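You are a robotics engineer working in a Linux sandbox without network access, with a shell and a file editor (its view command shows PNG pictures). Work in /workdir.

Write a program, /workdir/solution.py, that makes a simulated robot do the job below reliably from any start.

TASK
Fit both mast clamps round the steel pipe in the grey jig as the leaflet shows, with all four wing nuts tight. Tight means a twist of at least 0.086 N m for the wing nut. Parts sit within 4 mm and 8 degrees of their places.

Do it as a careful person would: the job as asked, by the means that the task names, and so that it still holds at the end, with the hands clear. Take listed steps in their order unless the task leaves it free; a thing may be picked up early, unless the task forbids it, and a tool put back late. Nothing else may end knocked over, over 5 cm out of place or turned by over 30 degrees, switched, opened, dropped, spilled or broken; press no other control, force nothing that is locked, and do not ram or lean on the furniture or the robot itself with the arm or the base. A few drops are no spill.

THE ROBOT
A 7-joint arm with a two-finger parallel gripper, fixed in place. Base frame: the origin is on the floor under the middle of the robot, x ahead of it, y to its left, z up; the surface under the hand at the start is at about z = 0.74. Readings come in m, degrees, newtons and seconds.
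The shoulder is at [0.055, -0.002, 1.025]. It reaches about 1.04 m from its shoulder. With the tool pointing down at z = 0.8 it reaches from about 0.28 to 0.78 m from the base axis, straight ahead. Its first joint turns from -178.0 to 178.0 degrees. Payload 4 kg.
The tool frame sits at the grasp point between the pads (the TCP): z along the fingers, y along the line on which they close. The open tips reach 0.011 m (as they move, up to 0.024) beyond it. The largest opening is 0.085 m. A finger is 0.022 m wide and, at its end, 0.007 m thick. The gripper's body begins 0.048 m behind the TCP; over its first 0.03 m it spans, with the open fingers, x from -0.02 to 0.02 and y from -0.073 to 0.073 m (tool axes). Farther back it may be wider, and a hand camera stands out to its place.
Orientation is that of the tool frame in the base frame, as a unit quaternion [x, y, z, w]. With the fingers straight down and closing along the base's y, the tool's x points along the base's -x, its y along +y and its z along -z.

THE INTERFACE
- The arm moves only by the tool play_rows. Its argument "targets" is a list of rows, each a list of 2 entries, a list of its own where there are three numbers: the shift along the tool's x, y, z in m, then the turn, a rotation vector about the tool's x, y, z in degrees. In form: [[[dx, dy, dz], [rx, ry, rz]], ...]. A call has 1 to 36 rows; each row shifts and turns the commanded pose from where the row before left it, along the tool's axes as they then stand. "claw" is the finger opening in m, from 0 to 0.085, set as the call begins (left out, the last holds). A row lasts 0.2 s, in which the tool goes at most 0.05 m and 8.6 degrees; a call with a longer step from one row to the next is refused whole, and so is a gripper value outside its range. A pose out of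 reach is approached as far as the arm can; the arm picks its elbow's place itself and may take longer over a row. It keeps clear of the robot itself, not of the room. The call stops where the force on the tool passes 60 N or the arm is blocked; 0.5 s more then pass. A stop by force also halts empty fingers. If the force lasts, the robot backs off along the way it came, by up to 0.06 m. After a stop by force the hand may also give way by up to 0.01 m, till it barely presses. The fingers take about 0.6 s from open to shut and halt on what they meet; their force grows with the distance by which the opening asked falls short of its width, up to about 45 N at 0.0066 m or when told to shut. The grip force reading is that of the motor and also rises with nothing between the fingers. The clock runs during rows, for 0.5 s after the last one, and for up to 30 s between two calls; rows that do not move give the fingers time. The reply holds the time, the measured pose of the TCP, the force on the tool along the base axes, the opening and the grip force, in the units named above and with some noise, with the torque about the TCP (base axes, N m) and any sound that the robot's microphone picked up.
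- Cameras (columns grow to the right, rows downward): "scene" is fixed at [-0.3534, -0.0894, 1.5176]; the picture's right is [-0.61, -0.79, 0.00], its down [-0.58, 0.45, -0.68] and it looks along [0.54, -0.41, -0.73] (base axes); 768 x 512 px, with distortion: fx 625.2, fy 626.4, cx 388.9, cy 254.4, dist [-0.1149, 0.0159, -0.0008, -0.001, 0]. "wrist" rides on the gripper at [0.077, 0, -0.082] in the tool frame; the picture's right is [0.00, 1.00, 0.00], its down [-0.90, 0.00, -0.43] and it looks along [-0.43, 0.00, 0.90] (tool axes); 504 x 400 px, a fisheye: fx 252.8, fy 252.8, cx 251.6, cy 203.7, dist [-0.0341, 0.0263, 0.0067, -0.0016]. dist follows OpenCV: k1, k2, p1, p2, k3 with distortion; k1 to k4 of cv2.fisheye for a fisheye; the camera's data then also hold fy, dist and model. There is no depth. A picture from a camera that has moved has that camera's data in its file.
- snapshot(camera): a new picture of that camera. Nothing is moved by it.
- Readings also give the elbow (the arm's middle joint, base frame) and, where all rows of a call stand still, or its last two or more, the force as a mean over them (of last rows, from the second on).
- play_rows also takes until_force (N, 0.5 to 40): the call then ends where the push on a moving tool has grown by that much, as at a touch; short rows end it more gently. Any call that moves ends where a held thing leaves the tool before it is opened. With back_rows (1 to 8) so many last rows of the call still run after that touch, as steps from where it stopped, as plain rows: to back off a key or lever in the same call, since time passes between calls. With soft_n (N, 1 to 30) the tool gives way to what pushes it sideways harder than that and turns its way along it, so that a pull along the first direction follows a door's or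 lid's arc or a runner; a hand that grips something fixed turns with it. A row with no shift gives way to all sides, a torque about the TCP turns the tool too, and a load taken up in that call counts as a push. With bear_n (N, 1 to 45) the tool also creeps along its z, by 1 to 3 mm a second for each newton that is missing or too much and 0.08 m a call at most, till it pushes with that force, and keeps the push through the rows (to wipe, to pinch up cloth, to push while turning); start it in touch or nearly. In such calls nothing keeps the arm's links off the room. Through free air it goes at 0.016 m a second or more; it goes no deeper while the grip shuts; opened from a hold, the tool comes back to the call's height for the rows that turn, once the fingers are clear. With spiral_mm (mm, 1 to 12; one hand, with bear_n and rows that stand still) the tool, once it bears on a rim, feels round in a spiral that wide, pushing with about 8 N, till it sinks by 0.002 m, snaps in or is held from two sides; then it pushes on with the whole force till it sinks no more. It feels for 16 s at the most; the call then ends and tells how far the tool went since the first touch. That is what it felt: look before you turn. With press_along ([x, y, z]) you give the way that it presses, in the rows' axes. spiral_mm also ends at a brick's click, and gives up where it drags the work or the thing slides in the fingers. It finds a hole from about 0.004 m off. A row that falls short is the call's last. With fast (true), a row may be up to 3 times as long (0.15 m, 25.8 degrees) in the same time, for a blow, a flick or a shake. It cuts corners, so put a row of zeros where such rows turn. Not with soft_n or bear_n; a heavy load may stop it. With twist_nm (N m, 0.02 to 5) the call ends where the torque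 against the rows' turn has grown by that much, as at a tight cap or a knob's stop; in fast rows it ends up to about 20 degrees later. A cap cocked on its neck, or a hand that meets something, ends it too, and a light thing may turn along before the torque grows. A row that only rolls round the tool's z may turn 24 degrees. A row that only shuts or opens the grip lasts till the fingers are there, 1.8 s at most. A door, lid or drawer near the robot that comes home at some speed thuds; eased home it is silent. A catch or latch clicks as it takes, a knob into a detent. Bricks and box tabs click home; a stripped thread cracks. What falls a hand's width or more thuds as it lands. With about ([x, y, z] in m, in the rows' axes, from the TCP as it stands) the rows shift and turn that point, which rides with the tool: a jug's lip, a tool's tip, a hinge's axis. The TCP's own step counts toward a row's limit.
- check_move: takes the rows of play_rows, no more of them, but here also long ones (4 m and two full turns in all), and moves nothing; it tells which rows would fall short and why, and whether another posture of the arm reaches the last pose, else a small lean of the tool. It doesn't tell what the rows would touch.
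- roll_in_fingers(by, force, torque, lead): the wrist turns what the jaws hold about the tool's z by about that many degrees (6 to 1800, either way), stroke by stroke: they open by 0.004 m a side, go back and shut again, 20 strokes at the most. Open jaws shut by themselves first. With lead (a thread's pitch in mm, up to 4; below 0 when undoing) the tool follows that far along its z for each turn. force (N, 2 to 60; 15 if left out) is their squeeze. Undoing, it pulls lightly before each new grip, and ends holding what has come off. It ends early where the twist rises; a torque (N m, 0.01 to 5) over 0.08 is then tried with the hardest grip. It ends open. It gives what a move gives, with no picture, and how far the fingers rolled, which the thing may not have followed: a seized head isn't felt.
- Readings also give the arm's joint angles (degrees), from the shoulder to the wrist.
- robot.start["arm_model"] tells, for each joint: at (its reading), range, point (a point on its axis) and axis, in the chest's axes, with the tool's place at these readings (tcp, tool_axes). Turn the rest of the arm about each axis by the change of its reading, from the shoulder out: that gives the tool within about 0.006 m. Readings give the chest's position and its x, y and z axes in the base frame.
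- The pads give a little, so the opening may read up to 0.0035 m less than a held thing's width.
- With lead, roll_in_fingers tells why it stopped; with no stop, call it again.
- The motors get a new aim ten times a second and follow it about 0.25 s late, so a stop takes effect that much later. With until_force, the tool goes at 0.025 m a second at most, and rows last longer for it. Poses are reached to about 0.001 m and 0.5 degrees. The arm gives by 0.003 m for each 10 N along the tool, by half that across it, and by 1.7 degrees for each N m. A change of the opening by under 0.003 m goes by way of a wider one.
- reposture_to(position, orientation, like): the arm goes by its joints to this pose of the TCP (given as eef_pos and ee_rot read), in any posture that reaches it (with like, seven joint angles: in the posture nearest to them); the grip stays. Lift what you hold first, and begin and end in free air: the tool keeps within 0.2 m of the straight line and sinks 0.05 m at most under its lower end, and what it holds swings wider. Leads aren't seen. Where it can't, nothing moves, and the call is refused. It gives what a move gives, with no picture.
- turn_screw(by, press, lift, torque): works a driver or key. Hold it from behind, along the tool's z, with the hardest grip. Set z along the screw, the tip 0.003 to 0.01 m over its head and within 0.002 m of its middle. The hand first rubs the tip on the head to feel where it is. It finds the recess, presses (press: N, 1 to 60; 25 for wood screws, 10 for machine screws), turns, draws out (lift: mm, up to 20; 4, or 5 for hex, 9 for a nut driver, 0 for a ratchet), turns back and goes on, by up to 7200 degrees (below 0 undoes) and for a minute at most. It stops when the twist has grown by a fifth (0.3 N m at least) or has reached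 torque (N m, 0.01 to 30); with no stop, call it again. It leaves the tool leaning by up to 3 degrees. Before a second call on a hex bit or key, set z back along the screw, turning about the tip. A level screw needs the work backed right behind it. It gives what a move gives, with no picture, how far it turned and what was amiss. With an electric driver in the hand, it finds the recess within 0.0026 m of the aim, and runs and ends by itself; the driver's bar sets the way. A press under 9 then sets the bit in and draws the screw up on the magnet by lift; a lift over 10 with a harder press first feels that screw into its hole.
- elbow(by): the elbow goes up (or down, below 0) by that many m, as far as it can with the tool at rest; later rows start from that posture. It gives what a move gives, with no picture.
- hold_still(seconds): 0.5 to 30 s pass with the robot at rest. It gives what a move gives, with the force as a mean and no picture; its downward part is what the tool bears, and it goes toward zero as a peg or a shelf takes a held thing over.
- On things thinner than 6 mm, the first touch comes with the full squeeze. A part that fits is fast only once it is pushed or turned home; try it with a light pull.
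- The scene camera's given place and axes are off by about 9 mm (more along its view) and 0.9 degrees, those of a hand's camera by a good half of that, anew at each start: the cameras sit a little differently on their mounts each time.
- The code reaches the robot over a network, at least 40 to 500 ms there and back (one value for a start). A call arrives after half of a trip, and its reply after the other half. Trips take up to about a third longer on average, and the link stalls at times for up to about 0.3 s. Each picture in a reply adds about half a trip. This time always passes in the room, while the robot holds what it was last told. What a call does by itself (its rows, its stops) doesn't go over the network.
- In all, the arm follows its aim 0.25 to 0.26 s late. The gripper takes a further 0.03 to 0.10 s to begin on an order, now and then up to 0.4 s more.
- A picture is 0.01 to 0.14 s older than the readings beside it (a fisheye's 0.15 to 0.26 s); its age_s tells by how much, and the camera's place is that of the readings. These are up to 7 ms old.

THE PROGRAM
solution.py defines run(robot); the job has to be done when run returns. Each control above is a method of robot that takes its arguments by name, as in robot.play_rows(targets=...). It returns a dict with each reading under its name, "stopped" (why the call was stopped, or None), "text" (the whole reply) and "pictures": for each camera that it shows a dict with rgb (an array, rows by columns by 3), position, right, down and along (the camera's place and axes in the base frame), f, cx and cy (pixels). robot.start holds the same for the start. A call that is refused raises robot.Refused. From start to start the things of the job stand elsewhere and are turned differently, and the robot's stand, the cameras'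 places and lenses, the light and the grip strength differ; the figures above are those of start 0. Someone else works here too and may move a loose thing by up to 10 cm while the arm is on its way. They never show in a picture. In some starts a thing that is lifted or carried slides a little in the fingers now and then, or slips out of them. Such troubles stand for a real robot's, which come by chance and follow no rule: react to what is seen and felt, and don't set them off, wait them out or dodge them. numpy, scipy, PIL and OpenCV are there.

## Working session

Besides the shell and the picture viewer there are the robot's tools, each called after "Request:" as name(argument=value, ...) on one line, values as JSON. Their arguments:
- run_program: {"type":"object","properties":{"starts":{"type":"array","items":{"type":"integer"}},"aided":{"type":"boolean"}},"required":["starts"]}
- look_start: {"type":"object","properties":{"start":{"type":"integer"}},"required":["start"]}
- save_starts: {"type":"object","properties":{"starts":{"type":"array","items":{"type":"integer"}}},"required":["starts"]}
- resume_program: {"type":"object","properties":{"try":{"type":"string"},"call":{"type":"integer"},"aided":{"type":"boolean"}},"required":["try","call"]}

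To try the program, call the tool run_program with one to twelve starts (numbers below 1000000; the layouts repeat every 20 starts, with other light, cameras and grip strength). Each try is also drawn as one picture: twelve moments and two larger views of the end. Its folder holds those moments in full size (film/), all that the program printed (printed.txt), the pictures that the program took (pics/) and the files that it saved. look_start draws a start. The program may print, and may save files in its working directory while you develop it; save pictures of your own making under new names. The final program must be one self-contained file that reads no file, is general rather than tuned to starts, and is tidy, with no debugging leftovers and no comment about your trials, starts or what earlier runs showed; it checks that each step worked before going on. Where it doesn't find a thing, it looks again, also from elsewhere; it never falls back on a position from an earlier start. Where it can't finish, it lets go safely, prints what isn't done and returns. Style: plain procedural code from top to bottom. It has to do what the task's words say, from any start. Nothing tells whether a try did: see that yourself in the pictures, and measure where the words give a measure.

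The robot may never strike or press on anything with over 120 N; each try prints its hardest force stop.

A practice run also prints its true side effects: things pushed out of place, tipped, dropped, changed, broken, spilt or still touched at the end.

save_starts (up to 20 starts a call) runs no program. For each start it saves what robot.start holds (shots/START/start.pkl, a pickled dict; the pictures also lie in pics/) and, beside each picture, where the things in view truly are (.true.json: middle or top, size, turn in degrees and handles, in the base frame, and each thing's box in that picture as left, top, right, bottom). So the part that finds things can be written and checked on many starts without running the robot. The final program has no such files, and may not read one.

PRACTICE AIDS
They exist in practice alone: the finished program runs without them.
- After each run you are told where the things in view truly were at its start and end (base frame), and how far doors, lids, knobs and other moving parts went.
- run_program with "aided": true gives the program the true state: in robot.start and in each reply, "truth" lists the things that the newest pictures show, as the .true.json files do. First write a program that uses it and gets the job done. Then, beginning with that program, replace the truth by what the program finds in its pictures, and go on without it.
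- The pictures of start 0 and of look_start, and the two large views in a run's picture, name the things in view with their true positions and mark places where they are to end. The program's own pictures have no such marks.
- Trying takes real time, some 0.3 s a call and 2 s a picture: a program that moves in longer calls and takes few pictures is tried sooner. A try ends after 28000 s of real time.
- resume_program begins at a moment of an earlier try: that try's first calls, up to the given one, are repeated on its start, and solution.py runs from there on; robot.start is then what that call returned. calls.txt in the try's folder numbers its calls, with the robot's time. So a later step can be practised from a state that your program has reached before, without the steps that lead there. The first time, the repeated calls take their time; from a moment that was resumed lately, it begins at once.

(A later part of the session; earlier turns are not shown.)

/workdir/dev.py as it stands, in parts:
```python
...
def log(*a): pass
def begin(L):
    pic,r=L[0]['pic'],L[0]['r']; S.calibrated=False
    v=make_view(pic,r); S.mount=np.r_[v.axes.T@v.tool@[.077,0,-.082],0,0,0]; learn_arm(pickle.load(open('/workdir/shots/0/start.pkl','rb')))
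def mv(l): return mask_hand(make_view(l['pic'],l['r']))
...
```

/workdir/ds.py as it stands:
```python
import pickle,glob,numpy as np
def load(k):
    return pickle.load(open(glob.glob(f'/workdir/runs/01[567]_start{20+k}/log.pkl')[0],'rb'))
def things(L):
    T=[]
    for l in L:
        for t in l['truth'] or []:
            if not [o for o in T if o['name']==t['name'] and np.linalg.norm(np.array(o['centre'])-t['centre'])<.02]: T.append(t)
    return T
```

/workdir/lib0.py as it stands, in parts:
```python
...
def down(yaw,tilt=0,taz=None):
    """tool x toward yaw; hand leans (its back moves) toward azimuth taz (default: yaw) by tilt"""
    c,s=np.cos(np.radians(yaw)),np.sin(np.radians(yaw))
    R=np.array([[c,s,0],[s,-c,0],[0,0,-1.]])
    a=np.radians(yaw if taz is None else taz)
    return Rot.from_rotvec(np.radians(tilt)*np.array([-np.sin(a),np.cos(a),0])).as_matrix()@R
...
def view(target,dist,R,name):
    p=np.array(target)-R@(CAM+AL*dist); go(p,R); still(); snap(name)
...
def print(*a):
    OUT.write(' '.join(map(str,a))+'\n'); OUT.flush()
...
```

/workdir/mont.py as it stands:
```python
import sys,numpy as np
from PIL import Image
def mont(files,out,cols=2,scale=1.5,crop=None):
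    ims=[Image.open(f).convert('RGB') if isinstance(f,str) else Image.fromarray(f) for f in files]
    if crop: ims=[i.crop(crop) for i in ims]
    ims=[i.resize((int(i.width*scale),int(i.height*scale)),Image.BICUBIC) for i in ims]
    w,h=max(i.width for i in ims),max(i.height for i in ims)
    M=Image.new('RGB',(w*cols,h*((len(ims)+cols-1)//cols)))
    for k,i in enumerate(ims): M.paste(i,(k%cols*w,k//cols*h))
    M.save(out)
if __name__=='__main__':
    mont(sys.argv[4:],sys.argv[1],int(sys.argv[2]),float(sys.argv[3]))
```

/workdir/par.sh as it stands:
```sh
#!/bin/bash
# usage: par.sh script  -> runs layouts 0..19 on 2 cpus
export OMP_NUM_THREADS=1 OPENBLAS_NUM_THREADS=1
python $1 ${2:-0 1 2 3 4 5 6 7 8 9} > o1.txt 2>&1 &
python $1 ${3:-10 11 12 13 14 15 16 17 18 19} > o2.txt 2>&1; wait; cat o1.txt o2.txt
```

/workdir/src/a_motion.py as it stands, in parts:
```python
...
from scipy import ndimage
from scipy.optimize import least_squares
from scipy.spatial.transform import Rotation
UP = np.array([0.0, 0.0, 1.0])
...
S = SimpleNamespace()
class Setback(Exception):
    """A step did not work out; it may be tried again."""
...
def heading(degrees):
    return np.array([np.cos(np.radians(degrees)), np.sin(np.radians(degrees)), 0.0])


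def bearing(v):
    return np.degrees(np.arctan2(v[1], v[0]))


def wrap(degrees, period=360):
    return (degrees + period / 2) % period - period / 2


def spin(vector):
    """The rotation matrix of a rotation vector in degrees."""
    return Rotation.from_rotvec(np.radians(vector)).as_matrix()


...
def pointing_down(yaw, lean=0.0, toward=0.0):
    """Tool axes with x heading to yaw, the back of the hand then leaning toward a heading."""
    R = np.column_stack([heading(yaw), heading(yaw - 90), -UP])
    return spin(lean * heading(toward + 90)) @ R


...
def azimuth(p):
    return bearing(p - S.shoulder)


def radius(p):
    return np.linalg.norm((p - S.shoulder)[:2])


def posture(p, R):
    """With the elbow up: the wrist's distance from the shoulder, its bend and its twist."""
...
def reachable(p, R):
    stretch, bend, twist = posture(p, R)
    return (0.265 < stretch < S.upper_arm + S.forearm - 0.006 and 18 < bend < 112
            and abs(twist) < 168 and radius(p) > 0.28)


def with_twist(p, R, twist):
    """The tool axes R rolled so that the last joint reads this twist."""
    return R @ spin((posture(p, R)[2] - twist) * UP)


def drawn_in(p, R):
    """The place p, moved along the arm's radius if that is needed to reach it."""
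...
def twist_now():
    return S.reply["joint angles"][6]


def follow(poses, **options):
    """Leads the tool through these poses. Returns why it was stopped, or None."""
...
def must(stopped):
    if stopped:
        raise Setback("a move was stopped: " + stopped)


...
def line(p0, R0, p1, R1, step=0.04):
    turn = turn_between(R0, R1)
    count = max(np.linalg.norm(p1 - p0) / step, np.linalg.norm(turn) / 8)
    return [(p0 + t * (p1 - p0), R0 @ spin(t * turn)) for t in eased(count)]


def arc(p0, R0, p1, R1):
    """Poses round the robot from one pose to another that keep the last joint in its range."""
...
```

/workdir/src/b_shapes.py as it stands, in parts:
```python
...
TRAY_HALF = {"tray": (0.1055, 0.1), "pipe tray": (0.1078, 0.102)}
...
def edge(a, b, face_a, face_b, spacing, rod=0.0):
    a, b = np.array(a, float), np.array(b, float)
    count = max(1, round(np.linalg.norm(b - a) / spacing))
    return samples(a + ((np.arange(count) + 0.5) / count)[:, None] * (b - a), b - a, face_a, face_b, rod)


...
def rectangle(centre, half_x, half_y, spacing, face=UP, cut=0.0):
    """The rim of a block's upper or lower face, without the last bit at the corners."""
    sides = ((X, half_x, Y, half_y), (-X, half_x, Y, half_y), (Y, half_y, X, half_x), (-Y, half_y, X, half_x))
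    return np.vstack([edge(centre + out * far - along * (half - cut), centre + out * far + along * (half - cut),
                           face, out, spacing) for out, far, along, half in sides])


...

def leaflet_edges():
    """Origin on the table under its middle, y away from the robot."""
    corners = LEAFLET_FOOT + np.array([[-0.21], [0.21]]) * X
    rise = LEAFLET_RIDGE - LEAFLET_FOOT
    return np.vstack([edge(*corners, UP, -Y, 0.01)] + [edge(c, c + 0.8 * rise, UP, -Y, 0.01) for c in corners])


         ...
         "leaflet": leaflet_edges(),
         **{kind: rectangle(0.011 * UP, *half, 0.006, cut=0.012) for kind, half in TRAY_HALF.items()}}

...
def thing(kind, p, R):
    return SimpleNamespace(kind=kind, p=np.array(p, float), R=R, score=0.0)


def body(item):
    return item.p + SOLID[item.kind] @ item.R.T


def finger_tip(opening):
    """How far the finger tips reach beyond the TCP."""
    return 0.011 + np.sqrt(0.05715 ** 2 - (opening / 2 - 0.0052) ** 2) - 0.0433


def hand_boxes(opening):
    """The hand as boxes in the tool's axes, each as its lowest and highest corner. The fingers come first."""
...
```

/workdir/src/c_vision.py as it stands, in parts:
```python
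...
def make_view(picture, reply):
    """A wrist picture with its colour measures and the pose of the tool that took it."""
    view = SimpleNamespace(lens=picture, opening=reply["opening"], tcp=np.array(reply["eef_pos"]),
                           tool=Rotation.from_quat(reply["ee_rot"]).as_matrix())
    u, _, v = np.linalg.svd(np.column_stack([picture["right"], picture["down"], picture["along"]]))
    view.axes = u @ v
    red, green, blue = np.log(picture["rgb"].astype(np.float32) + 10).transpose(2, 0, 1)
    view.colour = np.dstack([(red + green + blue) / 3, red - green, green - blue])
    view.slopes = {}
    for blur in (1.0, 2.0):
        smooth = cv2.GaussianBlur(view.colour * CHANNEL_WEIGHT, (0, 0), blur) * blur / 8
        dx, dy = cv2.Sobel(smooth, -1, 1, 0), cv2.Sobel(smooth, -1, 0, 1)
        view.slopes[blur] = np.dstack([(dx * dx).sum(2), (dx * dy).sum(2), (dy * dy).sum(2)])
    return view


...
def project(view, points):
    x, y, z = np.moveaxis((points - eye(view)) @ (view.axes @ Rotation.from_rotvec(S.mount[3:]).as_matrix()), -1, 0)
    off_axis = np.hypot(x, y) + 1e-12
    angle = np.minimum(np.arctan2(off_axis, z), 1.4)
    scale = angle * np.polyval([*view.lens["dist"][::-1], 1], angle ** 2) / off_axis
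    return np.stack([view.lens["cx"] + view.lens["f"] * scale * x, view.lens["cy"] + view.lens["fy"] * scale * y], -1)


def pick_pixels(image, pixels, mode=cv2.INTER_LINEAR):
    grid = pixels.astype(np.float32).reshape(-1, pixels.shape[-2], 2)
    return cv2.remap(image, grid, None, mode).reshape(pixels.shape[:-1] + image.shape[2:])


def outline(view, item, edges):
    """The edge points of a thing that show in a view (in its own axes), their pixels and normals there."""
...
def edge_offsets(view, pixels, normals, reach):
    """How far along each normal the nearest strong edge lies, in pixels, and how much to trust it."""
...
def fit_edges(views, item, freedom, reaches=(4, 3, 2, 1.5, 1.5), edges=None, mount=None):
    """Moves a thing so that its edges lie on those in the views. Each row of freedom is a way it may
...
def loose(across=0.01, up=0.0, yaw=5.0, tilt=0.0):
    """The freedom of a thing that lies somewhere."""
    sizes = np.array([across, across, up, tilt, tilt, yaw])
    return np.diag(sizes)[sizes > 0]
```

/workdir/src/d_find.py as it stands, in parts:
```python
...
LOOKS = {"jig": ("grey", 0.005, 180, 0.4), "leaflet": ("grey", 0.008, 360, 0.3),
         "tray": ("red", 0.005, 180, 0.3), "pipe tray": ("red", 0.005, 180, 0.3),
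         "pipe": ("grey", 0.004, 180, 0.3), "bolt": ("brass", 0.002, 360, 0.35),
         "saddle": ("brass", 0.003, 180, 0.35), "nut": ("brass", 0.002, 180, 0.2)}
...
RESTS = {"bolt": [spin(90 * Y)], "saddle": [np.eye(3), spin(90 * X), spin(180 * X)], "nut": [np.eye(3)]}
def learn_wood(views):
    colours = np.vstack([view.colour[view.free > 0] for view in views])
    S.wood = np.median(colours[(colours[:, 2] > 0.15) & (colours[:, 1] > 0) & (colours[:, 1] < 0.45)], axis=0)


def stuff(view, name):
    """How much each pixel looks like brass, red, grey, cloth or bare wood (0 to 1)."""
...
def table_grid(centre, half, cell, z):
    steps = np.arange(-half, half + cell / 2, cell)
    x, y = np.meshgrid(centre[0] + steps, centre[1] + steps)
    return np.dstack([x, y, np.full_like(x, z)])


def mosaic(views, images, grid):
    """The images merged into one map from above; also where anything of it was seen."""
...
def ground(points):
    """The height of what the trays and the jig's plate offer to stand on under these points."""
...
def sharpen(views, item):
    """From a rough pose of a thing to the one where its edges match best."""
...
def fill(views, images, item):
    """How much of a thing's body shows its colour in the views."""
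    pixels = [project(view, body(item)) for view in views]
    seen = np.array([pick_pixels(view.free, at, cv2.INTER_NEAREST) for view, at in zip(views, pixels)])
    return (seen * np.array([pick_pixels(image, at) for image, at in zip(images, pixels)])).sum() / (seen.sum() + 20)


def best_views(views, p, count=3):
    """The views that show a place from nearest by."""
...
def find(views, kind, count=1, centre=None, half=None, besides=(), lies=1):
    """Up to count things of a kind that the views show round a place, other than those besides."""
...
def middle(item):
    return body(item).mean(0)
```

```bash
cd /workdir && cat > src/e_plan.py <<'E'


# ---------------------------------------------------------------- room for the hand

CORNERS = np.array(list(product((0, 1), repeat=3)))
BOX_MARGIN = np.array([0.0012] * 2 + [0.002] * 6 + [0.004] * 2 + [0.005] * 3 + [0.015])


def others(item):
    return [other for other in S.things if other is not item]


def surroundings(without=None):
    """Points on everything in the way, with a fourth column: the berth that each is given."""
    return np.vstack([np.insert(body(item), 3, 0.007 if item.kind == "leaflet" else 0, axis=1) for item in others(without)])


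def gaps(boxes, p, R, points):
    """The distances from boxes that ride with the tool to the points near them, less their berth."""
    local = (points[:, :3] - p) @ R
    near = ((local > boxes[:, 0].min(0) - 0.04) & (local < boxes[:, 1].max(0) + 0.04)).all(1)
    local = local[near].astype(np.float32)
    outside = np.maximum(np.maximum(boxes[:, :1] - local, local - boxes[:, 1:]), 0)
    return np.sqrt((outside ** 2).sum(2)) - points[near, 3]


def room(p, R, opening, points, load=None):
    """How much more room than it needs the hand has at a pose, with a load given by its box."""
    boxes, margin = hand_boxes(opening), BOX_MARGIN
    if load is not None:
        boxes, margin = np.concatenate([boxes, [load]]), np.append(margin, 0.003)
    corners = p + (boxes[:, :1] + CORNERS * (boxes[:, 1:] - boxes[:, :1])) @ R.T
    above = (corners[..., 2] - ground(corners.reshape(-1, 3)).reshape(-1, 8)).min(1) - margin + 0.0007
    if above.min() < 0:
        return above.min()
    beside = (gaps(boxes, p, R, points).min(1, initial=0.04) - margin).min()
    return min(beside, above[2:].min(), above[:2].min() + 0.004)


def in_cloth(p, R, opening):
    """How many points of cloth the hand is in."""
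    return (gaps(hand_boxes(opening), p, R, S.cloth).min(0, initial=1) < 0.004).sum()


def load_box():
    if S.held is None:
        return None
    points = S.held.in_hand.p + SOLID[S.held.kind] @ S.held.in_hand.R.T
    return np.array([points.min(0), points.max(0)])


def routes(p, R):
    """Ways to a pose, the lowest and straightest first, each as a way up, a way across and a way down."""
    for height, inward in product((0.09, 0.12, 0.15, 0.19, 0.24, 0.3), (False, True)):
        ends = [(drawn_in(np.r_[at[:2], max(at[2], S.table + height)], axes), axes) for at, axes in ((S.p, S.R), (p, R))]
        stops = ends
        if inward:
            between = S.shoulder + 0.5 * heading(azimuth(S.p) + wrap(azimuth(p) - azimuth(S.p)) / 2)
            between[2] = max(end[0][2] for end in ends)
            twist = np.clip((twist_now() + posture(p, R)[2]) / 2, -150, 150)
            stops = [ends[0], (between, with_twist(between, pointing_down(0), twist)), ends[1]]
        rise = line(S.p, S.R, *ends[0]) if np.linalg.norm(ends[0][0] - S.p) > 1e-6 else []
        descent = line(*ends[1], p, R) if np.linalg.norm(ends[1][0] - p) > 1e-6 else []
        yield rise, [pose for a, b in zip(stops, stops[1:]) for pose in arc(*a, *b)], descent


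def travel(p, R, claw=None):
    """Goes to a pose, up and over whatever is in the way."""
    points, load = np.vstack([surroundings(S.held), S.cloth]), load_box()
    opening = max(S.reply["opening"], claw or 0)
    wanted = min([0.02] + [room(*pose, opening, points, load) for pose in ((S.p, S.R), (p, R))]) - 0.001
    best = (-np.inf, None)
    for rise, across, descent in routes(p, R):
        merit = min(room(*pose, opening, points, load) for pose in across + descent[:-1])
        lowest = min(at[2] + min(0, axes[2] @ load.T[:, CORNERS.T[0]]).min() if False else at[2] for at, axes in across)
        merit -= 0.003 * sum(not reachable(*pose) for pose in across[2:-2])
        if merit > best[0] + 0.001:
            best = (merit, rise + across + descent)
        if merit >= max(wanted, 0.012) or merit >= wanted and lowest > S.table + 0.14:
            break
    log("travel", len(best[1]), round(best[0], 4), round(wanted, 4), "top", round(max(q[2] for q, _ in best[1]), 3))
    must(follow(best[1] + [(p, R)], **({} if claw is None else {"claw": claw})))


# ---------------------------------------------------------------- grips

def grip(yaw, pitch, at, depth, width, spare, cost, final=False, lie=np.eye(3)):
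    """A way to hold a part, as the tool's pose in the part's axes. With the part lying as lie turns it, the
    tool's x heads to yaw, the hand leans back by pitch, and the fingers reach depth below the point at."""
    R = pointing_down(yaw) @ spin(pitch * Y)
    side = np.sign(pitch)
    ahead = side * min(0.011, depth / np.tan(np.radians(2 * abs(pitch)) + 1e-6))
    p = at - ahead * heading(yaw) - depth * UP - R @ [-0.011 * side, 0, finger_tip(width)]
    return SimpleNamespace(p=lie.T @ p, R=lie.T @ R, width=width, opening=min(0.085, width + spare),
                           cost=cost + abs(pitch) / 30, final=final)


def all_grips():
    grips = {kind: [] for kind in ("bolt", "pipe", "saddle", "nut")}
    for lie in (spin(90 * Y), spin(90 * Y) @ spin(180 * UP)):
        for pitch, cost in ((50, 0), (55, 0.1), (60, 0.3), (45, 0.5)):
            grips["bolt"].append(grip(180, pitch, -0.002 * X, 0.0112, 0.065, 0.015, cost - 1.5, True, lie))
            grips["bolt"].append(grip(180, pitch, -0.008 * X, 0.003, 0.065, 0.015, cost + 4, True, lie))
        for yaw, pitch, depth in product((0, 180), (0, 10, -10, 20, -20, 35), (0.006, 0.003)):
            grips["bolt"].append(grip(yaw, pitch, -0.0385 * X, depth, 0.065, 0.015, 2 * (depth < 0.005), False, lie))
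    for yaw, pitch, rolled in product((0, 180), (0, 12, -12, 25, -25, 38), range(-45, 46, 15)):
        grips["pipe"].append(grip(yaw, pitch, 0 * X, 0.0135, 0.048, 0.024, abs(rolled) / 60, True, spin(rolled * X)))
    for yaw, pitch in product((0, 180), (0, 12, -12, 24, -24, 36, -36, 48)):
        if abs(pitch) < 30:
            grips["saddle"].append(grip(yaw, pitch, 0 * X, 0.007 if pitch == 0 else 0.0085, 0.028, 0.017, 0, True))
        for along in (0, 0.018, -0.018):
            grips["saddle"].append(grip(yaw, pitch, along * X, 0.012, 0.028, 0.014, 1 + 30 * abs(along)))
        grips["saddle"].append(grip(yaw + 90, pitch, 0 * X, 0.012, 0.082, 0.003, 4))
        for askew in (0, 12, -12, 24, -24):
            for spare in (0.016, 0.007):
                grips["nut"].append(grip(yaw + askew, pitch, 0.007 * UP, 0.005, 0.0155, spare,
                                         abs(askew) / 20 + (spare < 0.01), pitch == 0))
        for end, depth in product((1, -1), (0.007, 0.004, 0.002)):
            grips["nut"].append(grip(yaw, pitch, np.array([end * (0.0195 if pitch == 0 else 0.016), 0, 0.0165]),
                                     depth, 0.003, 0.009, 3 - 200 * depth))
        grips["nut"].append(grip(yaw + 90, pitch, 0.015 * UP, 0.007, 0.038, 0.012, 3.5))
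    return grips


GRIPS = all_grips()


def tool_pose(item, hold):
    return item.p + item.R @ hold.p, item.R @ hold.R


def effort(item, hold, points):
    """What it costs to have the hand round a part this way; infinite where it cannot be done."""
    p, R = tool_pose(item, hold)
    if R[2, 2] > -0.45 or not reachable(p, R):
        return np.inf
    spare = room(p, R, hold.opening, points)
    if spare > 0:
        spare = min(spare, room(p, R, hold.width, points), room(p - 0.025 * R[:, 2], R, hold.opening, points))
    if spare <= 0:
        return np.inf
    stretch, bend, twist = posture(p, R)
    return (400 * max(0, 0.004 - spare) + min(8, 0.3 * in_cloth(p, R, hold.opening)) + (1 + R[2, 2])
            + 40 * max(0, stretch - 0.71) + max(0, abs(twist) - 100) / 80 + max(0, bend - 100, 35 - bend) / 15)


def free_spots(item, count=2):
    """Places on the bare table, within easy reach, with nothing near."""
    spots = S.bare
    points = np.vstack([surroundings(item), S.cloth])
    clear = np.minimum(KDTree(points[:, :2]).query(spots[:, :2])[0], spots[:, 3])
    reach = np.linalg.norm((spots[:, :3] - S.shoulder)[:, :2], axis=1)
    merit = np.minimum(clear, 0.09) - 0.2 * abs(reach - 0.55) - 0.03 * np.linalg.norm(spots[:, :3] - item.p, axis=1)
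    merit[clear < 0.05] = -1
    found = []
    while len(found) < count and merit.max() > -1:
        found.append(spots[merit.argmax(), :3])
        merit[np.linalg.norm(spots[:, :3] - found[-1], axis=1) < 0.08] = -1
    return found


def stages(item):
    """Poses in which a part may be put down to be taken anew."""
    poses = []
    rails = [tray for tray in S.things if tray.kind == "pipe tray" and item.kind == "bolt"]
    for tray, side, flip in product(rails, (1, -1), (0, 180)):
        pose = thing("bolt", tray.p + tray.R @ [side * 0.052, 0.0875, RAIL_TOP + ROD],
                     tray.R @ spin(90 * UP) @ spin(90 * Y) @ spin(flip * UP))
        if all(KDTree(body(other)).query(body(pose))[0].min() > 0.004 for other in others(item) if other is not tray):
            poses.append(pose)
    lies = RESTS.get(item.kind, [np.eye(3)])
    if item.kind == "bolt":
        lies = [lies[0], lies[0] @ spin(180 * UP)]
    for spot, lie, yaw in product(free_spots(item), lies, range(0, 360, 45)):
        height = -(SOLID[item.kind] @ lie.T)[:, 2].min()
        pose = thing(item.kind, spot + height * UP, spin((azimuth(spot) + yaw) * UP) @ lie)
        pose.p[:2] += (spot - middle(pose))[:2]
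        poses.append(pose)
    return poses


def choose(item, goals):
    """The next grip on a part, and where to take it with that: to one of the goals, or somewhere on the way."""
    grips, points = GRIPS[item.kind], surroundings(item)
    own = np.array([hold.cost for hold in grips])
    here = np.array([effort(item, hold, points) for hold in grips]) + own

    def at_goal(hold):
        return [effort(goal, hold, points) if hold.final else np.inf for goal in goals] or [0 if hold.final else np.inf]

    there = np.array([at_goal(hold) for hold in grips])
    direct = here + there.min(1)
    if direct.min() < 5:
        best = direct.argmin()
        return grips[best], goals[there[best].argmin()] if goals else None, True, direct.min()
    poses = stages(item)
    staged = np.array([[effort(pose, hold, points) for hold in grips] for pose in poses]).reshape(-1, len(grips))
    onward = (staged + own + there.min(1)).min(1)
    onward = np.minimum(onward, 4 + (staged + own + (staged + onward[:, None]).min(0, initial=np.inf)).min(1))
    total = 3 + here + staged + onward[:, None]
    if direct.min() <= total.min(initial=np.inf):
        if direct.min() == np.inf:
            raise Setback(f"no way to grip the {item.kind}")
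        best = direct.argmin()
        return grips[best], goals[there[best].argmin()] if goals else None, True, direct.min()
    pose, best = np.unravel_index(total.argmin(), total.shape)
    return grips[best], poses[pose], False, total.min()
E
sed -i 's/^from scipy.optimize import least_squares/from scipy.spatial import KDTree/' src/a_motion.py
cat >> src/d_find.py <<'E'


def find_trays(views, bolts):
    """Both trays; the one that the U-bolts lie in has its y pointing from their tips to their bends."""
    trays = find(views, "tray", 2)
    for index, tray in enumerate(trays):
        inside = [bolt for bolt in bolts if np.linalg.norm(middle(bolt) - tray.p) < 0.12]
        trials = [thing("pipe tray" if inside else "tray", tray.p, spin(yaw * UP) @ tray.R) for yaw in (0, 90, 180, 270)]
        if inside:
            trials = [max(trials, key=lambda t: -t.R[:, 1] @ inside[0].R[:, 2])]
        near = best_views(views, tray.p, 6)
        trays[index] = max((fit_edges(near, trial, loose(0.005, 0, 2)) for trial in trials[:2]), key=lambda t: t.score)
    return trays


def map_table(views):
    """Notes where the table is bare, with the distance to its edge or to cloth, and the space that cloth may fill."""
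    centre = S.shoulder + 0.5 * heading(S.middle)
    grid = table_grid(centre, 0.75, 0.01, S.table)
    wood, seen = mosaic(views, [np.maximum.reduce([stuff(view, name) for name in ("wood", "red", "brass")]) for view in views], grid)
    clear = ndimage.distance_transform_edt(seen & (wood > 0.5)) * 0.01
    S.bare = np.dstack([grid, clear])[clear > 0.04]
    images = [cv2.morphologyEx(stuff(view, "cloth"), cv2.MORPH_CLOSE, np.ones((15, 15), np.uint8)) for view in views]
    layers = []
    filled = np.ones(grid.shape[:2], bool)
    for z in np.arange(0.005, 0.13, 0.01):
        pixels = [project(view, grid + z * UP) for view in views]
        shown = np.array([pick_pixels(view.free, at, cv2.INTER_NEAREST) for view, at in zip(views, pixels)]) > 0
        cloth = np.array([pick_pixels(image, at) for image, at in zip(images, pixels)]) > 0.5
        filled = ndimage.binary_dilation(filled) & (cloth | ~shown).all(0) & shown.any(0)
        layers.append(grid[filled] + z * UP)
    S.cloth = np.insert(np.vstack(layers), 3, 0, axis=1)
E
cat > t13.py <<'E'
from dev import *
import sys,time
M=pickle.load(open('mounts.pkl','rb'))
for k in map(int,sys.argv[1:]):
    L=load(k); begin(L); S.table=.74; S.things=[]; T=things(L); t0=time.time()
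    S.middle=azimuth(M[k][1].p) if hasattr(M[k][1],'p') else None
    S.mount=M[k][0]; S.calibrated=True; V=[mv(l) for l in L if l['name'] in('survey',)]; learn_wood(V)
    VA=V+[mv(l) for l in L if l['name'] in('jig',)]
    for kind,n in (('leaflet',1),('jig',1),('pipe',1),('saddle',2),('bolt',2),('nut',4)):
        if kind=='pipe': S.things+=find(V,'tray',2)
        S.things+=find(VA,kind,n,besides=[t for t in S.things if (t.kind=='leaflet' or LOOKS[t.kind][0]==LOOKS[kind][0])])
    S.things=[t for t in S.things if t.kind!='tray']
    S.things+=find_trays(VA,[t for t in S.things if t.kind=='bolt'])
    VC=[mv(l) for l in L if l.get('thing')]
    for i,t in enumerate(S.things):
        if t.kind in('nut','saddle','pipe','bolt'): S.things[i]=sharpen(best_views(VC+VA,t.p,2),t)
    map_table(VA)
    TT=[t for t in map(true_thing,T) if t]
    o='%d n=%d cloth=%d '%(k,len(S.things),len(S.cloth))
    for f in S.things:
        c=[t for t in TT if t.kind==f.kind]
        if c: o+=' %s%.1f'%(f.kind[0],min(np.linalg.norm(t.p-f.p) for t in c)*1e3)
    print(o,'%.0fs'%(time.time()-t0),flush=True)
    pickle.dump((S.things,S.cloth,S.bare,S.middle),open(f'pics/world{k}.pkl','wb'))
E
./par.sh t13.py
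```

```text
0 n=13 cloth=4662  j0.1 p0.7 s1.2 s0.8 b1.6 b3.5 n0.7 n1.1 n0.7 n1.0 t1.6 p3.1 18s
1 n=13 cloth=4947  j0.2 p0.1 s2.0 s1.2 b1.7 b0.3 n0.6 n2.1 n1.5 n1.1 p1.4 t4.9 19s
2 n=13 cloth=5812  j0.1 p0.8 s1.7 s0.8 b2.1 b1.4 n0.5 n0.7 n0.9 n1.5 t2.0 p0.7 17s
3 n=13 cloth=4972  j0.2 p0.7 s1.0 s0.8 b1.1 b1.7 n0.8 n0.6 n0.4 n1.2 t1.2 p1.8 17s
4 n=13 cloth=5362  j0.2 p0.8 s1.0 s0.5 b2.5 b1.2 n0.7 n0.6 n0.9 n3.0 t3.6 p0.9 17s
5 n=13 cloth=5081  j0.3 p1.0 s2.4 s0.6 b0.7 b1.3 n0.2 n1.6 n1.0 n0.9 t1.6 p1.9 20s
6 n=13 cloth=5751  j0.2 p0.2 s0.9 s0.3 b1.0 b3.0 n1.2 n0.6 n1.4 n0.5 p1.1 t2.4 17s
7 n=13 cloth=5630  j0.5 p0.7 s0.5 s0.5 b2.0 b2.9 n1.6 n1.5 n0.2 n0.8 t4.5 p2.4 16s
8 n=13 cloth=5406  j0.0 p0.6 s1.5 s1.0 b0.7 b1.7 n1.1 n0.7 n0.5 n0.6 t1.3 p2.7 17s
9 n=13 cloth=4968  j0.3 p2.1 s0.8 s0.9 b2.8 b0.8 n0.4 n0.7 n2.7 n0.9 t1.7 p0.8 21s
10 n=13 cloth=5018  j0.2 p0.9 s0.5 s0.8 b0.9 b0.8 n0.8 n0.4 n0.7 n0.4 t1.7 p1.3 18s
11 n=13 cloth=5516  j0.2 p0.8 s0.7 s0.8 b1.3 b2.5 n0.6 n1.5 n0.9 n0.8 p1.4 t0.7 18s
12 n=13 cloth=5132  j0.1 p0.8 s0.4 s1.0 b1.2 b0.5 n1.2 n0.9 n0.4 n0.9 t0.6 p1.3 17s
13 n=13 cloth=5282  j0.0 p0.9 s0.6 s0.5 b4.1 b3.3 n1.0 n1.0 n0.6 n0.2 t2.8 p1.1 18s
14 n=13 cloth=5488  j0.4 p15.7 s1.2 s0.7 b1.5 b1.0 n1.1 n0.9 n0.5 n0.7 p1.7 t1.5 17s
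15 n=13 cloth=5615  j0.3 p1.3 s0.7 s0.7 b1.2 b1.9 n1.7 n0.7 n1.0 n0.6 t2.8 p1.6 20s
16 n=13 cloth=5319  j0.2 p1.1 s1.5 s0.6 b2.7 b2.3 n0.6 n0.4 n1.6 n0.6 t1.6 p3.7 16s
17 n=13 cloth=5645  j0.2 p0.7 s1.4 s0.6 b1.7 b1.6 n0.3 n0.7 n0.2 n1.0 t0.2 p2.0 17s
18 n=13 cloth=5107  j0.2 p0.4 s1.1 s0.5 b2.7 b1.0 n0.9 n0.8 n1.1 n1.2 t1.4 p1.5 16s
19 n=13 cloth=5603  j0.1 p0.3 s0.7 s0.6 b1.3 b2.4 n1.0 n0.2 n0.7 n0.5 t1.0 p0.6 21s
```

```bash
cd /workdir && cat > t14.py <<'E'
from dev import *
import sys,time
M=pickle.load(open('mounts.pkl','rb'))
for k in map(int,sys.argv[1:]):
    L=load(k); begin(L); S.table=.74; T=things(L)
    S.things,S.cloth,S.bare,S.middle=pickle.load(open(f'pics/world{k}.pkl','rb'))
    S.mount=M[k][0]; S.calibrated=True; V=[mv(l) for l in L if l['name'] in('survey','jig')]; learn_wood(V[:4])
    o=str(k)
    for t in [t for t in map(true_thing,T) if t and 'tray' in t.kind]:
        f=[f for f in S.things if f.kind==t.kind][0]
        o+=' | %s %s %.0f'%(t.kind[0],(f.p-t.p)@t.R*1e3,wrap(bearing(f.R[:,0])-bearing(t.R[:,0]),180))
        W=best_views(V,f.p,6)
        for yaw in (0,90):
            g=fit_edges(W,thing(t.kind,f.p,spin(yaw*UP)@f.R),loose(.005,0,2),(6,4,3,2,1.5,1.5))
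            o+=' ; %s %.2f'%(((g.p-t.p)@t.R*1e3)[:2].round(1),g.score)
    print(o,flush=True)
E
./par.sh t14.py "0 1 4 7" "13 15 16 8"
```

```text
0 | t [ 0.12 -1.57  0.  ] -0 ; [ 0.1 -1.6] 0.90 ; [-2.1  4.5] 0.61 | p [ 2.25 -2.14  0.  ] 0 ; [ 2.3 -2.1] 0.85 ; [5.  3.5] 0.66
1 | p [-0.81 -1.17  0.  ] -0 ; [-0.8 -1.2] 0.96 ; [ 4.6 -7. ] 0.67 | t [-4.56 -1.93  0.  ] -0 ; [ 0.9 -2. ] 0.89 ; [-4.  -7.7] 0.67
4 | p [-0.25 -0.88  0.  ] -0 ; [-0.2 -0.9] 0.89 ; [ 5.3 -6.5] 0.66 | t [ 3.51 -0.66  0.  ] 0 ; [ 3.5 -0.7] 0.87 ; [ 2.7 -3.5] 0.64
7 | p [-1.06 -2.13  0.  ] 0 ; [-1.1 -2.1] 0.90 ; [4.5 4.2] 0.65 | t [-4.05 -1.99  0.  ] -0 ; [-4.1 -2. ] 0.82 ; [-4.7  3.7] 0.68
13 | p [ 0.44 -0.99  0.  ] -0 ; [ 0.4 -1. ] 0.86 ; [5.7 4.6] 0.63 | t [-2.06 -1.95  0.  ] -0 ; [-2.  -1.9] 0.88 ; [-1.7 -7.7] 0.64
15 | t [ 0.14 -2.79  0.  ] -0 ; [ 0.1 -2.8] 0.94 ; [ 1.5 -3.6] 0.74 | p [ 1.56 -0.21  0.  ] -0 ; [ 1.5 -0.2] 0.85 ; [5.7 1.8] 0.74
16 | p [ 2.28 -2.95  0.  ] 1 ; [ 2.3 -3. ] 0.87 ; [ 3.1 -8.7] 0.62 | t [-0.13  1.63  0.  ] 0 ; [-0.1  1.6] 0.91 ; [-1.5  7.5] 0.60
8 | t [ 1.29 -0.22  0.  ] 0 ; [ 1.3 -0.2] 0.88 ; [1.7 5.1] 0.62 | p [-0.97 -2.52  0.  ] -0 ; [-1.  -2.5] 0.89 ; [4.6 3.3] 0.66
```

```bash
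cd /workdir && cat >> src/d_find.py <<'E'


def in_red(view):
    """The view with nothing in it but the outlines of what is red."""
    plain = SimpleNamespace(**vars(view))
    plain.colour = np.repeat(np.clip(view.colour[..., 1:2] - S.wood[1], 0.1, 0.45), 3, axis=2)
    return with_slopes(plain)
E
python - <<'E'
s=open('/workdir/src/c_vision.py').read()
s=s.replace('''    view.slopes = {}
''','''    return with_slopes(view)


def with_slopes(view):
    view.slopes = {}
''')
open('/workdir/src/c_vision.py','w').write(s)
E
sed -i 's/W=best_views(V,f.p,6)/W=[in_red(v) for v in best_views(V,f.p,6)]/' t14.py; ./par.sh t14.py "0 1 4 7" "13 15 16 8"
```

```text
0 | t [ 0.12 -1.57  0.  ] -0 ; [ 1.3 -1.4] 0.78 ; [-3.3  4.1] 0.47 | p [ 2.25 -2.14  0.  ] 0 ; [ 2.2 -1.8] 0.60 ; [7.4 4. ] 0.46
1 | p [-0.81 -1.17  0.  ] -0 ; [0.6 0.4] 0.88 ; [5.2 6. ] 0.48 | t [-4.56 -1.93  0.  ] -0 ; [-4.7 -1. ] 0.77 ; [-10.4  -6.1] 0.48
4 | p [-0.25 -0.88  0.  ] -0 ; [ 3.3 -0.4] 0.75 ; [5.5 5.7] 0.47 | t [ 3.51 -0.66  0.  ] 0 ; [ 2.1 -0.3] 0.78 ; [7.  4.6] 0.48
7 | p [-1.06 -2.13  0.  ] 0 ; [ 3.5 -1.8] 0.83 ; [-4.2  4.2] 0.44 | t [-4.05 -1.99  0.  ] -0 ; [-4.3 -1.5] 0.74 ; [-10.    3.7] 0.52
13 | p [ 0.44 -0.99  0.  ] -0 ; [ 2.6 -0.5] 0.71 ; [5.6 6.5] 0.44 | t [-2.06 -1.95  0.  ] -0 ; [-2.5 -0.7] 0.81 ; [-8.4 -6.3] 0.50
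15 | t [ 0.14 -2.79  0.  ] -0 ; [ 0.9 -1.8] 0.85 ; [-4.   2.7] 0.57 | p [ 1.56 -0.21  0.  ] -0 ; [ 1.3 -2.7] 0.56 ; [7.2 3. ] 0.45
16 | p [ 2.28 -2.95  0.  ] 1 ; [ 2.4 -1.3] 0.81 ; [ 8.3 -6.6] 0.56 | t [-0.13  1.63  0.  ] 0 ; [1.9 1.4] 0.82 ; [-2.9  6.9] 0.47
8 | t [ 1.29 -0.22  0.  ] 0 ; [0.4 0. ] 0.79 ; [ 3.  -0.3] 0.50 | p [-0.97 -2.52  0.  ] -0 ; [ 1.9 -2.1] 0.75 ; [2.1 3.7] 0.43
```

```bash
cd /workdir && cat > t15.py <<'E'
from dev import *
import sys,time
M=pickle.load(open('mounts.pkl','rb'))
for k in map(int,sys.argv[1:]):
    L=load(k); begin(L); S.table=.74; T=things(L)
    S.mount=M[k][0]; S.calibrated=True; V=[mv(l) for l in L[2:] if l['name'] not in('scene','start')]; learn_wood(V[:4]); V=[in_red(v) for v in V]
    o=str(k)
    for t in [t for t in map(true_thing,T) if t and 'tray' in t.kind]:
        o+=' | '+t.kind[0]
        hx,hy=TRAY_HALF[t.kind]
        for out,far,along,half in ((X,hx,Y,hy),(-X,hx,Y,hy),(Y,hy,X,hx),(-Y,hy,X,hx)):
            E=edge(.011*UP+out*far-along*(half-.02),.011*UP+out*far+along*(half-.02),UP,out,.004)
            A=[];b=[];w=[]
            for v in V:
                pts,px,n=outline(v,t,E)
                if len(pts)<5: continue
                off,tr=edge_offsets(v,px,n,8)
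                d1=((project(v,t.p+(pts+.001*out)@t.R.T)-px)*n).sum(1); d2=((project(v,t.p+(pts+.001*UP)@t.R.T)-px)*n).sum(1)
                A+=list(np.c_[d1,d2]); b+=list(off); w+=list(tr>.5)
            A,b,w=np.array(A),np.array(b),np.array(w)*1.
            x=np.zeros(2)
            for s in (3,2,1,.7,.5):
                ww=w/(1+((A@x-b)/s)**2); x=np.linalg.solve(A.T*ww@A,A.T*ww@b)
            o+=' %.1f/%.1f'%(far*1e3+x[0],11+x[1])
    print(o,flush=True)
E
./par.sh t15.py "0 1 4 7" "13 15 16 8"; python -c "
from ds import *
for k in (0,1,4,7,13):
    print([(t['size'],t['yaw']) for t in things(load(k)) if 'tray' in t['name']])"
```

```text
0 | t 105.7/11.6 106.4/5.3 100.3/9.6 101.0/10.0 | p 108.6/7.0 108.9/7.7 103.2/8.1 103.0/8.9
1 | p 109.5/5.4 108.0/10.0 102.8/10.5 102.9/9.4 | t 107.4/10.9 105.5/4.8 99.7/11.4 101.4/10.2
4 | p 108.5/10.7 108.5/7.6 103.4/8.8 102.2/10.7 | t 106.1/11.6 106.5/5.6 100.7/10.7 100.7/9.8
7 | p 109.1/8.4 108.8/7.7 102.4/7.4 103.6/10.5 | t 106.0/11.6 106.9/7.1 99.8/10.7 101.6/9.7
13 | p 109.5/7.5 107.3/8.9 102.8/8.5 103.2/9.2 | t 106.0/10.6 106.9/5.8 100.2/10.0 101.3/9.4
15 | t 106.5/10.6 106.6/5.0 100.2/11.0 101.0/7.9 | p 109.5/7.6 107.2/9.9 103.4/8.6 103.5/8.6
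16 | p 108.8/7.1 108.9/10.1 101.1/12.8 103.5/11.1 | t 106.3/10.8 107.0/7.5 101.1/10.9 100.5/11.1
8 | t 105.9/11.4 106.8/8.6 100.3/11.3 100.5/11.3 | p 108.9/8.1 107.9/9.8 103.0/6.5 103.8/9.5
[([0.21, 0.2, 0.013], 180.0), ([0.215, 0.205, 0.018], -170.0)]
[([0.215, 0.205, 0.018], -91.0), ([0.21, 0.2, 0.013], -89.0)]
[([0.215, 0.205, 0.018], -95.0), ([0.21, 0.2, 0.013], -90.0)]
[([0.215, 0.205, 0.018], -91.0), ([0.21, 0.2, 0.013], -92.0)]
[([0.215, 0.205, 0.018], -89.0), ([0.21, 0.2, 0.013], -90.0)]
```

```bash
cd /workdir && python - <<'E'
s=open('/workdir/src/b_shapes.py').read()
s=s.replace('''def leaflet_edges():''','''def tray_edges(half_x, half_y):
    """Origin on the table under its middle. Its outline is the rim on the far sides and the foot on the near ones."""
    rim = rectangle(0.011 * UP, half_x + 0.0005, half_y + 0.0005, 0.006, cut=0.012)
    foot = rectangle(0.003 * UP, half_x - 0.001, half_y - 0.001, 0.006, cut=0.012)
    rim[:, 6:9] = rim[:, 9:12] = 0.3 * UP - rim[:, 9:12]
    foot[:, 6:9] = foot[:, 9:12] = foot[:, 9:12] - 0.3 * UP
    return np.vstack([rim, foot])


def leaflet_edges():''')
s=s.replace("**{kind: rectangle(0.011 * UP, *half, 0.006, cut=0.012) for kind, half in TRAY_HALF.items()}}","**{kind: tray_edges(*half) for kind, half in TRAY_HALF.items()}}")
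open('/workdir/src/b_shapes.py','w').write(s)
E
./par.sh t14.py "0 1 4 7 2 3" "13 15 16 8 5 6"
```

```text
0 | t [ 0.12 -1.57  0.  ] -0 ; [ 0.1 -0.6] 0.96 ; [-5.1  5.1] 0.62 | p [ 2.25 -2.14  0.  ] 0 ; [-0.3 -0.4] 0.67 ; [5.3 5.5] 0.54
1 | p [-0.81 -1.17  0.  ] -0 ; [0.1 0.2] 0.96 ; [ 5.6 -5.8] 0.58 | t [-4.56 -1.93  0.  ] -0 ; [ 0.4 -0.8] 0.93 ; [-5.3 -6.6] 0.64
4 | p [-0.25 -0.88  0.  ] -0 ; [ 1.  -0.2] 0.80 ; [6.5 6.1] 0.58 | t [ 3.51 -0.66  0.  ] 0 ; [0.4 0.3] 0.93 ; [-5.9 -5.4] 0.60
7 | p [-1.06 -2.13  0.  ] 0 ; [-0.3 -1.6] 0.89 ; [5.2 4.8] 0.59 | t [-4.05 -1.99  0.  ] -0 ; [ 0.1 -0.2] 0.89 ; [-5.5  5.4] 0.65
2 | p [-0.67 -0.29  0.  ] -0 ; [0.6 0.2] 0.90 ; [5.7 6.2] 0.62 | t [ 0.2  -1.98  0.  ] 0 ; [ 0.1 -0.4] 0.97 ; [-5.5  5.2] 0.59
3 | p [-0.92 -1.56  0.  ] 0 ; [-0.1 -0.8] 0.80 ; [ 5.7 -5.4] 0.54 | t [ 0.84 -0.8   0.  ] -0 ; [-0.5 -0.2] 0.95 ; [-5.4  5.2] 0.61
13 | p [ 0.44 -0.99  0.  ] -0 ; [ 0.2 -1.1] 0.76 ; [5.7 6.3] 0.57 | t [-2.06 -1.95  0.  ] -0 ; [-0.5 -0.9] 0.94 ; [-5.9 -6.8] 0.65
15 | t [ 0.14 -2.79  0.  ] -0 ; [-0.3 -0.5] 0.98 ; [-4.1  5.3] 0.64 | p [ 1.56 -0.21  0.  ] -0 ; [ 1.2 -0.5] 0.68 ; [6.8 5.3] 0.57
16 | p [ 2.28 -2.95  0.  ] 1 ; [-0.7 -1.7] 0.84 ; [ 4.3 -7.2] 0.55 | t [-0.13  1.63  0.  ] 0 ; [0.9 1.4] 0.93 ; [-2.3  7.4] 0.56
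8 | t [ 1.29 -0.22  0.  ] 0 ; [-0.2 -0. ] 0.94 ; [-5.1  5.4] 0.59 | p [-0.97 -2.52  0.  ] -0 ; [ 0.2 -1.8] 0.81 ; [5.8 4.2] 0.59
5 | p [-1.67  0.83  0.  ] 0 ; [-0.4 -0.3] 0.77 ; [5.3 5.3] 0.56 | t [1.48 0.55 0.  ] -0 ; [0.7 0. ] 0.85 ; [-4.6  5.4] 0.56
6 | p [-0.27 -1.02  0.  ] -0 ; [-0.7 -0.4] 0.99 ; [4.2 5.3] 0.57 | t [-1.97 -1.41  0.  ] -0 ; [ 0.1 -0.8] 0.95 ; [-5.3  4.6] 0.60
```

```bash
cd /workdir && python - <<'E'
s=open('/workdir/src/d_find.py').read()
s=s.replace('''        near = best_views(views, tray.p, 6)
        trays[index] = max((fit_edges(near, trial, loose(0.005, 0, 2)) for trial in trials[:2]), key=lambda t: t.score)
''','''        near = [in_red(view) for view in best_views(views, tray.p, 6)]
        trials = [fit_edges(near, trial, loose(0.005, 0, 2), (8, 6, 4, 3, 2, 1.5)) for trial in trials[:2]]
        trays[index] = max(trials, key=lambda t: t.score)
''')
open('/workdir/src/d_find.py','w').write(s)
E
./par.sh t13.py | cut -c1-130 | head -4
cat >> src/e_plan.py <<'E'


def goals_for(kind, station):
    """All the poses in which a part sits right in the jig; the station, 1 or -1, names the clamp."""
    jig = S.jig
    if kind == "pipe":
        return [thing(kind, jig.p + PIPE_AXIS * UP, jig.R @ spin(yaw * UP) @ spin(rolled * X))
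                for yaw, rolled in product((0, 180), range(-45, 46, 15))]
    height, yaws = {"bolt": (BOLT_TIPS, (0, 180)), "saddle": (SADDLE_TOP, (90, -90))}[kind]
    return [thing(kind, jig.p + jig.R @ [station * POST_X, 0, height], jig.R @ spin(yaw * UP)) for yaw in yaws]
E
cat > t16.py <<'E'
from dev import *
import sys,time
def desc(item,h):
    p,R=tool_pose(item,h); return 'w%.0f lean%.0f tw%.0f'%(h.width*1e3,np.degrees(np.arccos(-R[2,2])),posture(p,R)[2])
for k in map(int,sys.argv[1:]):
    L=load(k); begin(L); S.table=.74; S.held=None; t0=time.time()
    S.things,S.cloth,S.bare,S.middle=pickle.load(open(f'pics/world{k}.pkl','rb')); S.jig=S.things[1]
    print('==',k,'jig r %.2f yaw %.0f'%(radius(S.jig.p),wrap(bearing(S.jig.R[:,0])-azimuth(S.jig.p),180)))
    for kind in ('bolt','pipe','saddle','nut'):
        for it,st in zip([t for t in S.things if t.kind==kind],(1,-1,1,-1)):
            o='%s r%.2f'%(kind,radius(it.p)); show=False
            try:
                for _ in range(4):
                    h,dest,final,c=choose(it,goals_for(kind,st) if kind!='nut' else [])
                    o+=' | %s c%.1f'%(desc(it,h),c)
                    if dest is not None: it.p,it.R=dest.p,dest.R; o+=' -> r%.2f z%.0f '%(radius(it.p),(it.p[2]-.74)*1e3)+desc(it,h)
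                    if c>(9 if kind=='bolt' else 4): show=True
                    if final: break
                if kind=='nut': S.things=others(it)
            except Setback as e: o+=' FAIL '+str(e); show=True
            if show: print('  ',o)
    print('   %.0fs'%(time.time()-t0),flush=True)
E
./par.sh t16.py
```

```text
0 n=13 cloth=4662  j0.1 p0.7 s1.2 s0.8 b1.6 b3.5 n0.7 n1.1 n0.7 n1.0 t0.7 p0.5 17s
1 n=13 cloth=4947  j0.2 p0.1 s2.0 s1.2 b1.7 b0.3 n0.6 n2.1 n1.5 n1.1 p0.2 t0.9 15s
2 n=13 cloth=5812  j0.1 p0.8 s1.7 s0.8 b2.1 b1.4 n0.5 n0.7 n0.9 n1.5 t0.4 p0.6 18s
3 n=13 cloth=4972  j0.2 p0.7 s1.0 s0.8 b1.1 b1.7 n0.8 n0.6 n0.4 n1.2 t0.5 p0.8 16s
Still running in the background as job /tmp/bash_jobs.1000/0093103b0754 (pid 3416).
```

```bash
cd /workdir && cat o1.txt o2.txt
```

```text
== 0 jig r 0.52 yaw 42
   25s
== 1 jig r 0.63 yaw -81
   nut r0.51 | w3 lean0 tw-11 c4.6 -> r0.55 z0 w3 lean0 tw-92 | w16 lean0 tw90 c0.0
   nut r0.74 | w38 lean13 tw20 c7.9 -> r0.55 z0 w38 lean12 tw108 | w16 lean0 tw-0 c0.0
   71s
/workdir/t16.py:4: RuntimeWarning: invalid value encountered in arccos
  p,R=tool_pose(item,h); return 'w%.0f lean%.0f tw%.0f'%(h.width*1e3,np.degrees(np.arccos(-R[2,2])),posture(p,R)[2])
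== 2 jig r 0.48 yaw -8
   bolt r0.59 | w65 lean1 tw-8 c12.4 -> r0.61 z4 w65 lean0 tw90 | w65 lean55 tw-131 c7.4 -> r0.43 z88 w65 lean35 tw-6
   bolt r0.62 | w65 lean1 tw-17 c13.2 -> r0.61 z4 w65 lean0 tw90 | w65 lean60 tw-131 c7.9 -> r0.53 z88 w65 lean30 tw-6
   nut r0.85 | w38 lean35 tw35 c8.7 -> r0.57 z0 w38 lean36 tw129 | w16 leannan tw-0 c-0.0
   60s
== 3 jig r 0.50 yaw -14
   nut r0.78 | w38 lean24 tw35 c7.7 -> r0.55 z0 w38 lean24 tw-122 | w16 lean0 tw-0 c0.0
   55s
== 4 jig r 0.55 yaw -69
   bolt r0.70 | w65 lean2 tw-31 c10.0 -> r0.63 z18 w65 lean0 tw148 | w65 lean50 tw-156 c2.5 -> r0.53 z88 w65 lean40 tw-44
   nut r0.74 | w3 lean12 tw57 c5.3 -> r0.55 z0 w3 lean12 tw109 | w16 lean0 tw90 c0.0
   nut r0.64 | w3 lean0 tw81 c4.6 -> r0.55 z0 w3 lean0 tw-0 | w16 lean0 tw0 c0.0
   83s
== 5 jig r 0.69 yaw -73
   bolt r0.76 | w65 lean9 tw-27 c12.9 -> r0.55 z4 w65 lean10 tw-105 | w65 lean55 tw141 c7.5 -> r0.71 z88 w65 lean35 tw79
   saddle r0.88 | w28 lean46 tw71 c12.3 -> r0.55 z24 w28 lean48 tw-138 | w28 lean0 tw-90 c0.5 -> r0.68 z79 w28 lean0 tw13
   nut r0.64 | w3 lean0 tw35 c4.9 -> r0.55 z0 w3 lean0 tw0 | w16 lean0 tw0 c0.0
   81s
/workdir/t16.py:4: RuntimeWarning: invalid value encountered in arccos
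  p,R=tool_pose(item,h); return 'w%.0f lean%.0f tw%.0f'%(h.width*1e3,np.degrees(np.arccos(-R[2,2])),posture(p,R)[2])
== 10 jig r 0.54 yaw 10
   bolt r0.56 | w65 lean0 tw-2 c13.6 -> r0.55 z4 w65 leannan tw90 | w65 lean50 tw-139 c8.6 -> r0.59 z88 w65 lean40 tw-15
   bolt r0.57 | w65 lean0 tw-14 c12.5 -> r0.55 z4 w65 leannan tw90 | w65 lean60 tw-141 c7.5 -> r0.49 z88 w65 lean30 tw7
   62s
== 11 jig r 0.46 yaw -19
   bolt r0.63 | w65 lean1 tw-21 c12.5 -> r0.55 z4 w65 lean0 tw90 | w65 lean55 tw-141 c7.5 -> r0.41 z88 w65 lean35 tw-11
   saddle r0.81 | w82 lean22 tw32 c16.7 -> r0.60 z24 w82 lean24 tw-117 | w28 leannan tw0 c0.5 -> r0.51 z79 w28 lean0 tw73
   nut r0.56 | w3 lean12 tw73 c5.3 -> r0.53 z0 w3 lean12 tw-0 | w16 lean0 tw-0 c0.0
   nut r0.71 | w3 lean1 tw57 c5.4 -> r0.53 z0 w3 lean0 tw-0 | w16 lean0 tw-0 c0.0
   nut r0.64 | w3 lean0 tw-16 c4.6 -> r0.55 z0 w3 lean0 tw-88 | w16 lean0 tw90 c0.0
   110s
== 12 jig r 0.42 yaw -83
   nut r0.62 | w3 lean1 tw-67 c4.6 -> r0.55 z0 w3 lean0 tw-88 | w16 lean0 tw90 c0.0
   45s
== 13 jig r 0.48 yaw 5
   nut r0.70 | w16 lean25 tw75 c5.3 -> r0.55 z0 w16 lean24 tw17 | w16 lean0 tw-0 c0.0
   nut r0.70 | w16 lean1 tw26 c4.6
   48s
== 14 jig r 0.44 yaw 77
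   bolt r0.66 | w65 lean10 tw-42 c12.8 -> r0.61 z4 w65 lean10 tw102 | w65 lean55 tw-131 c7.4 -> r0.45 z88 w65 lean35 tw-44
   bolt r0.72 | w65 lean10 tw-46 c12.8 -> r0.61 z4 w65 lean10 tw102 | w65 lean55 tw-131 c7.4 -> r0.43 z88 w65 lean35 tw-40
   nut r0.47 | w3 lean0 tw-42 c4.6 -> r0.55 z0 w3 lean0 tw-92 | w16 lean0 tw90 c0.0
   nut r0.64 | w3 lean1 tw47 c5.7 -> r0.55 z0 w3 lean0 tw-0 | w16 lean0 tw-0 c0.0
   131s
```

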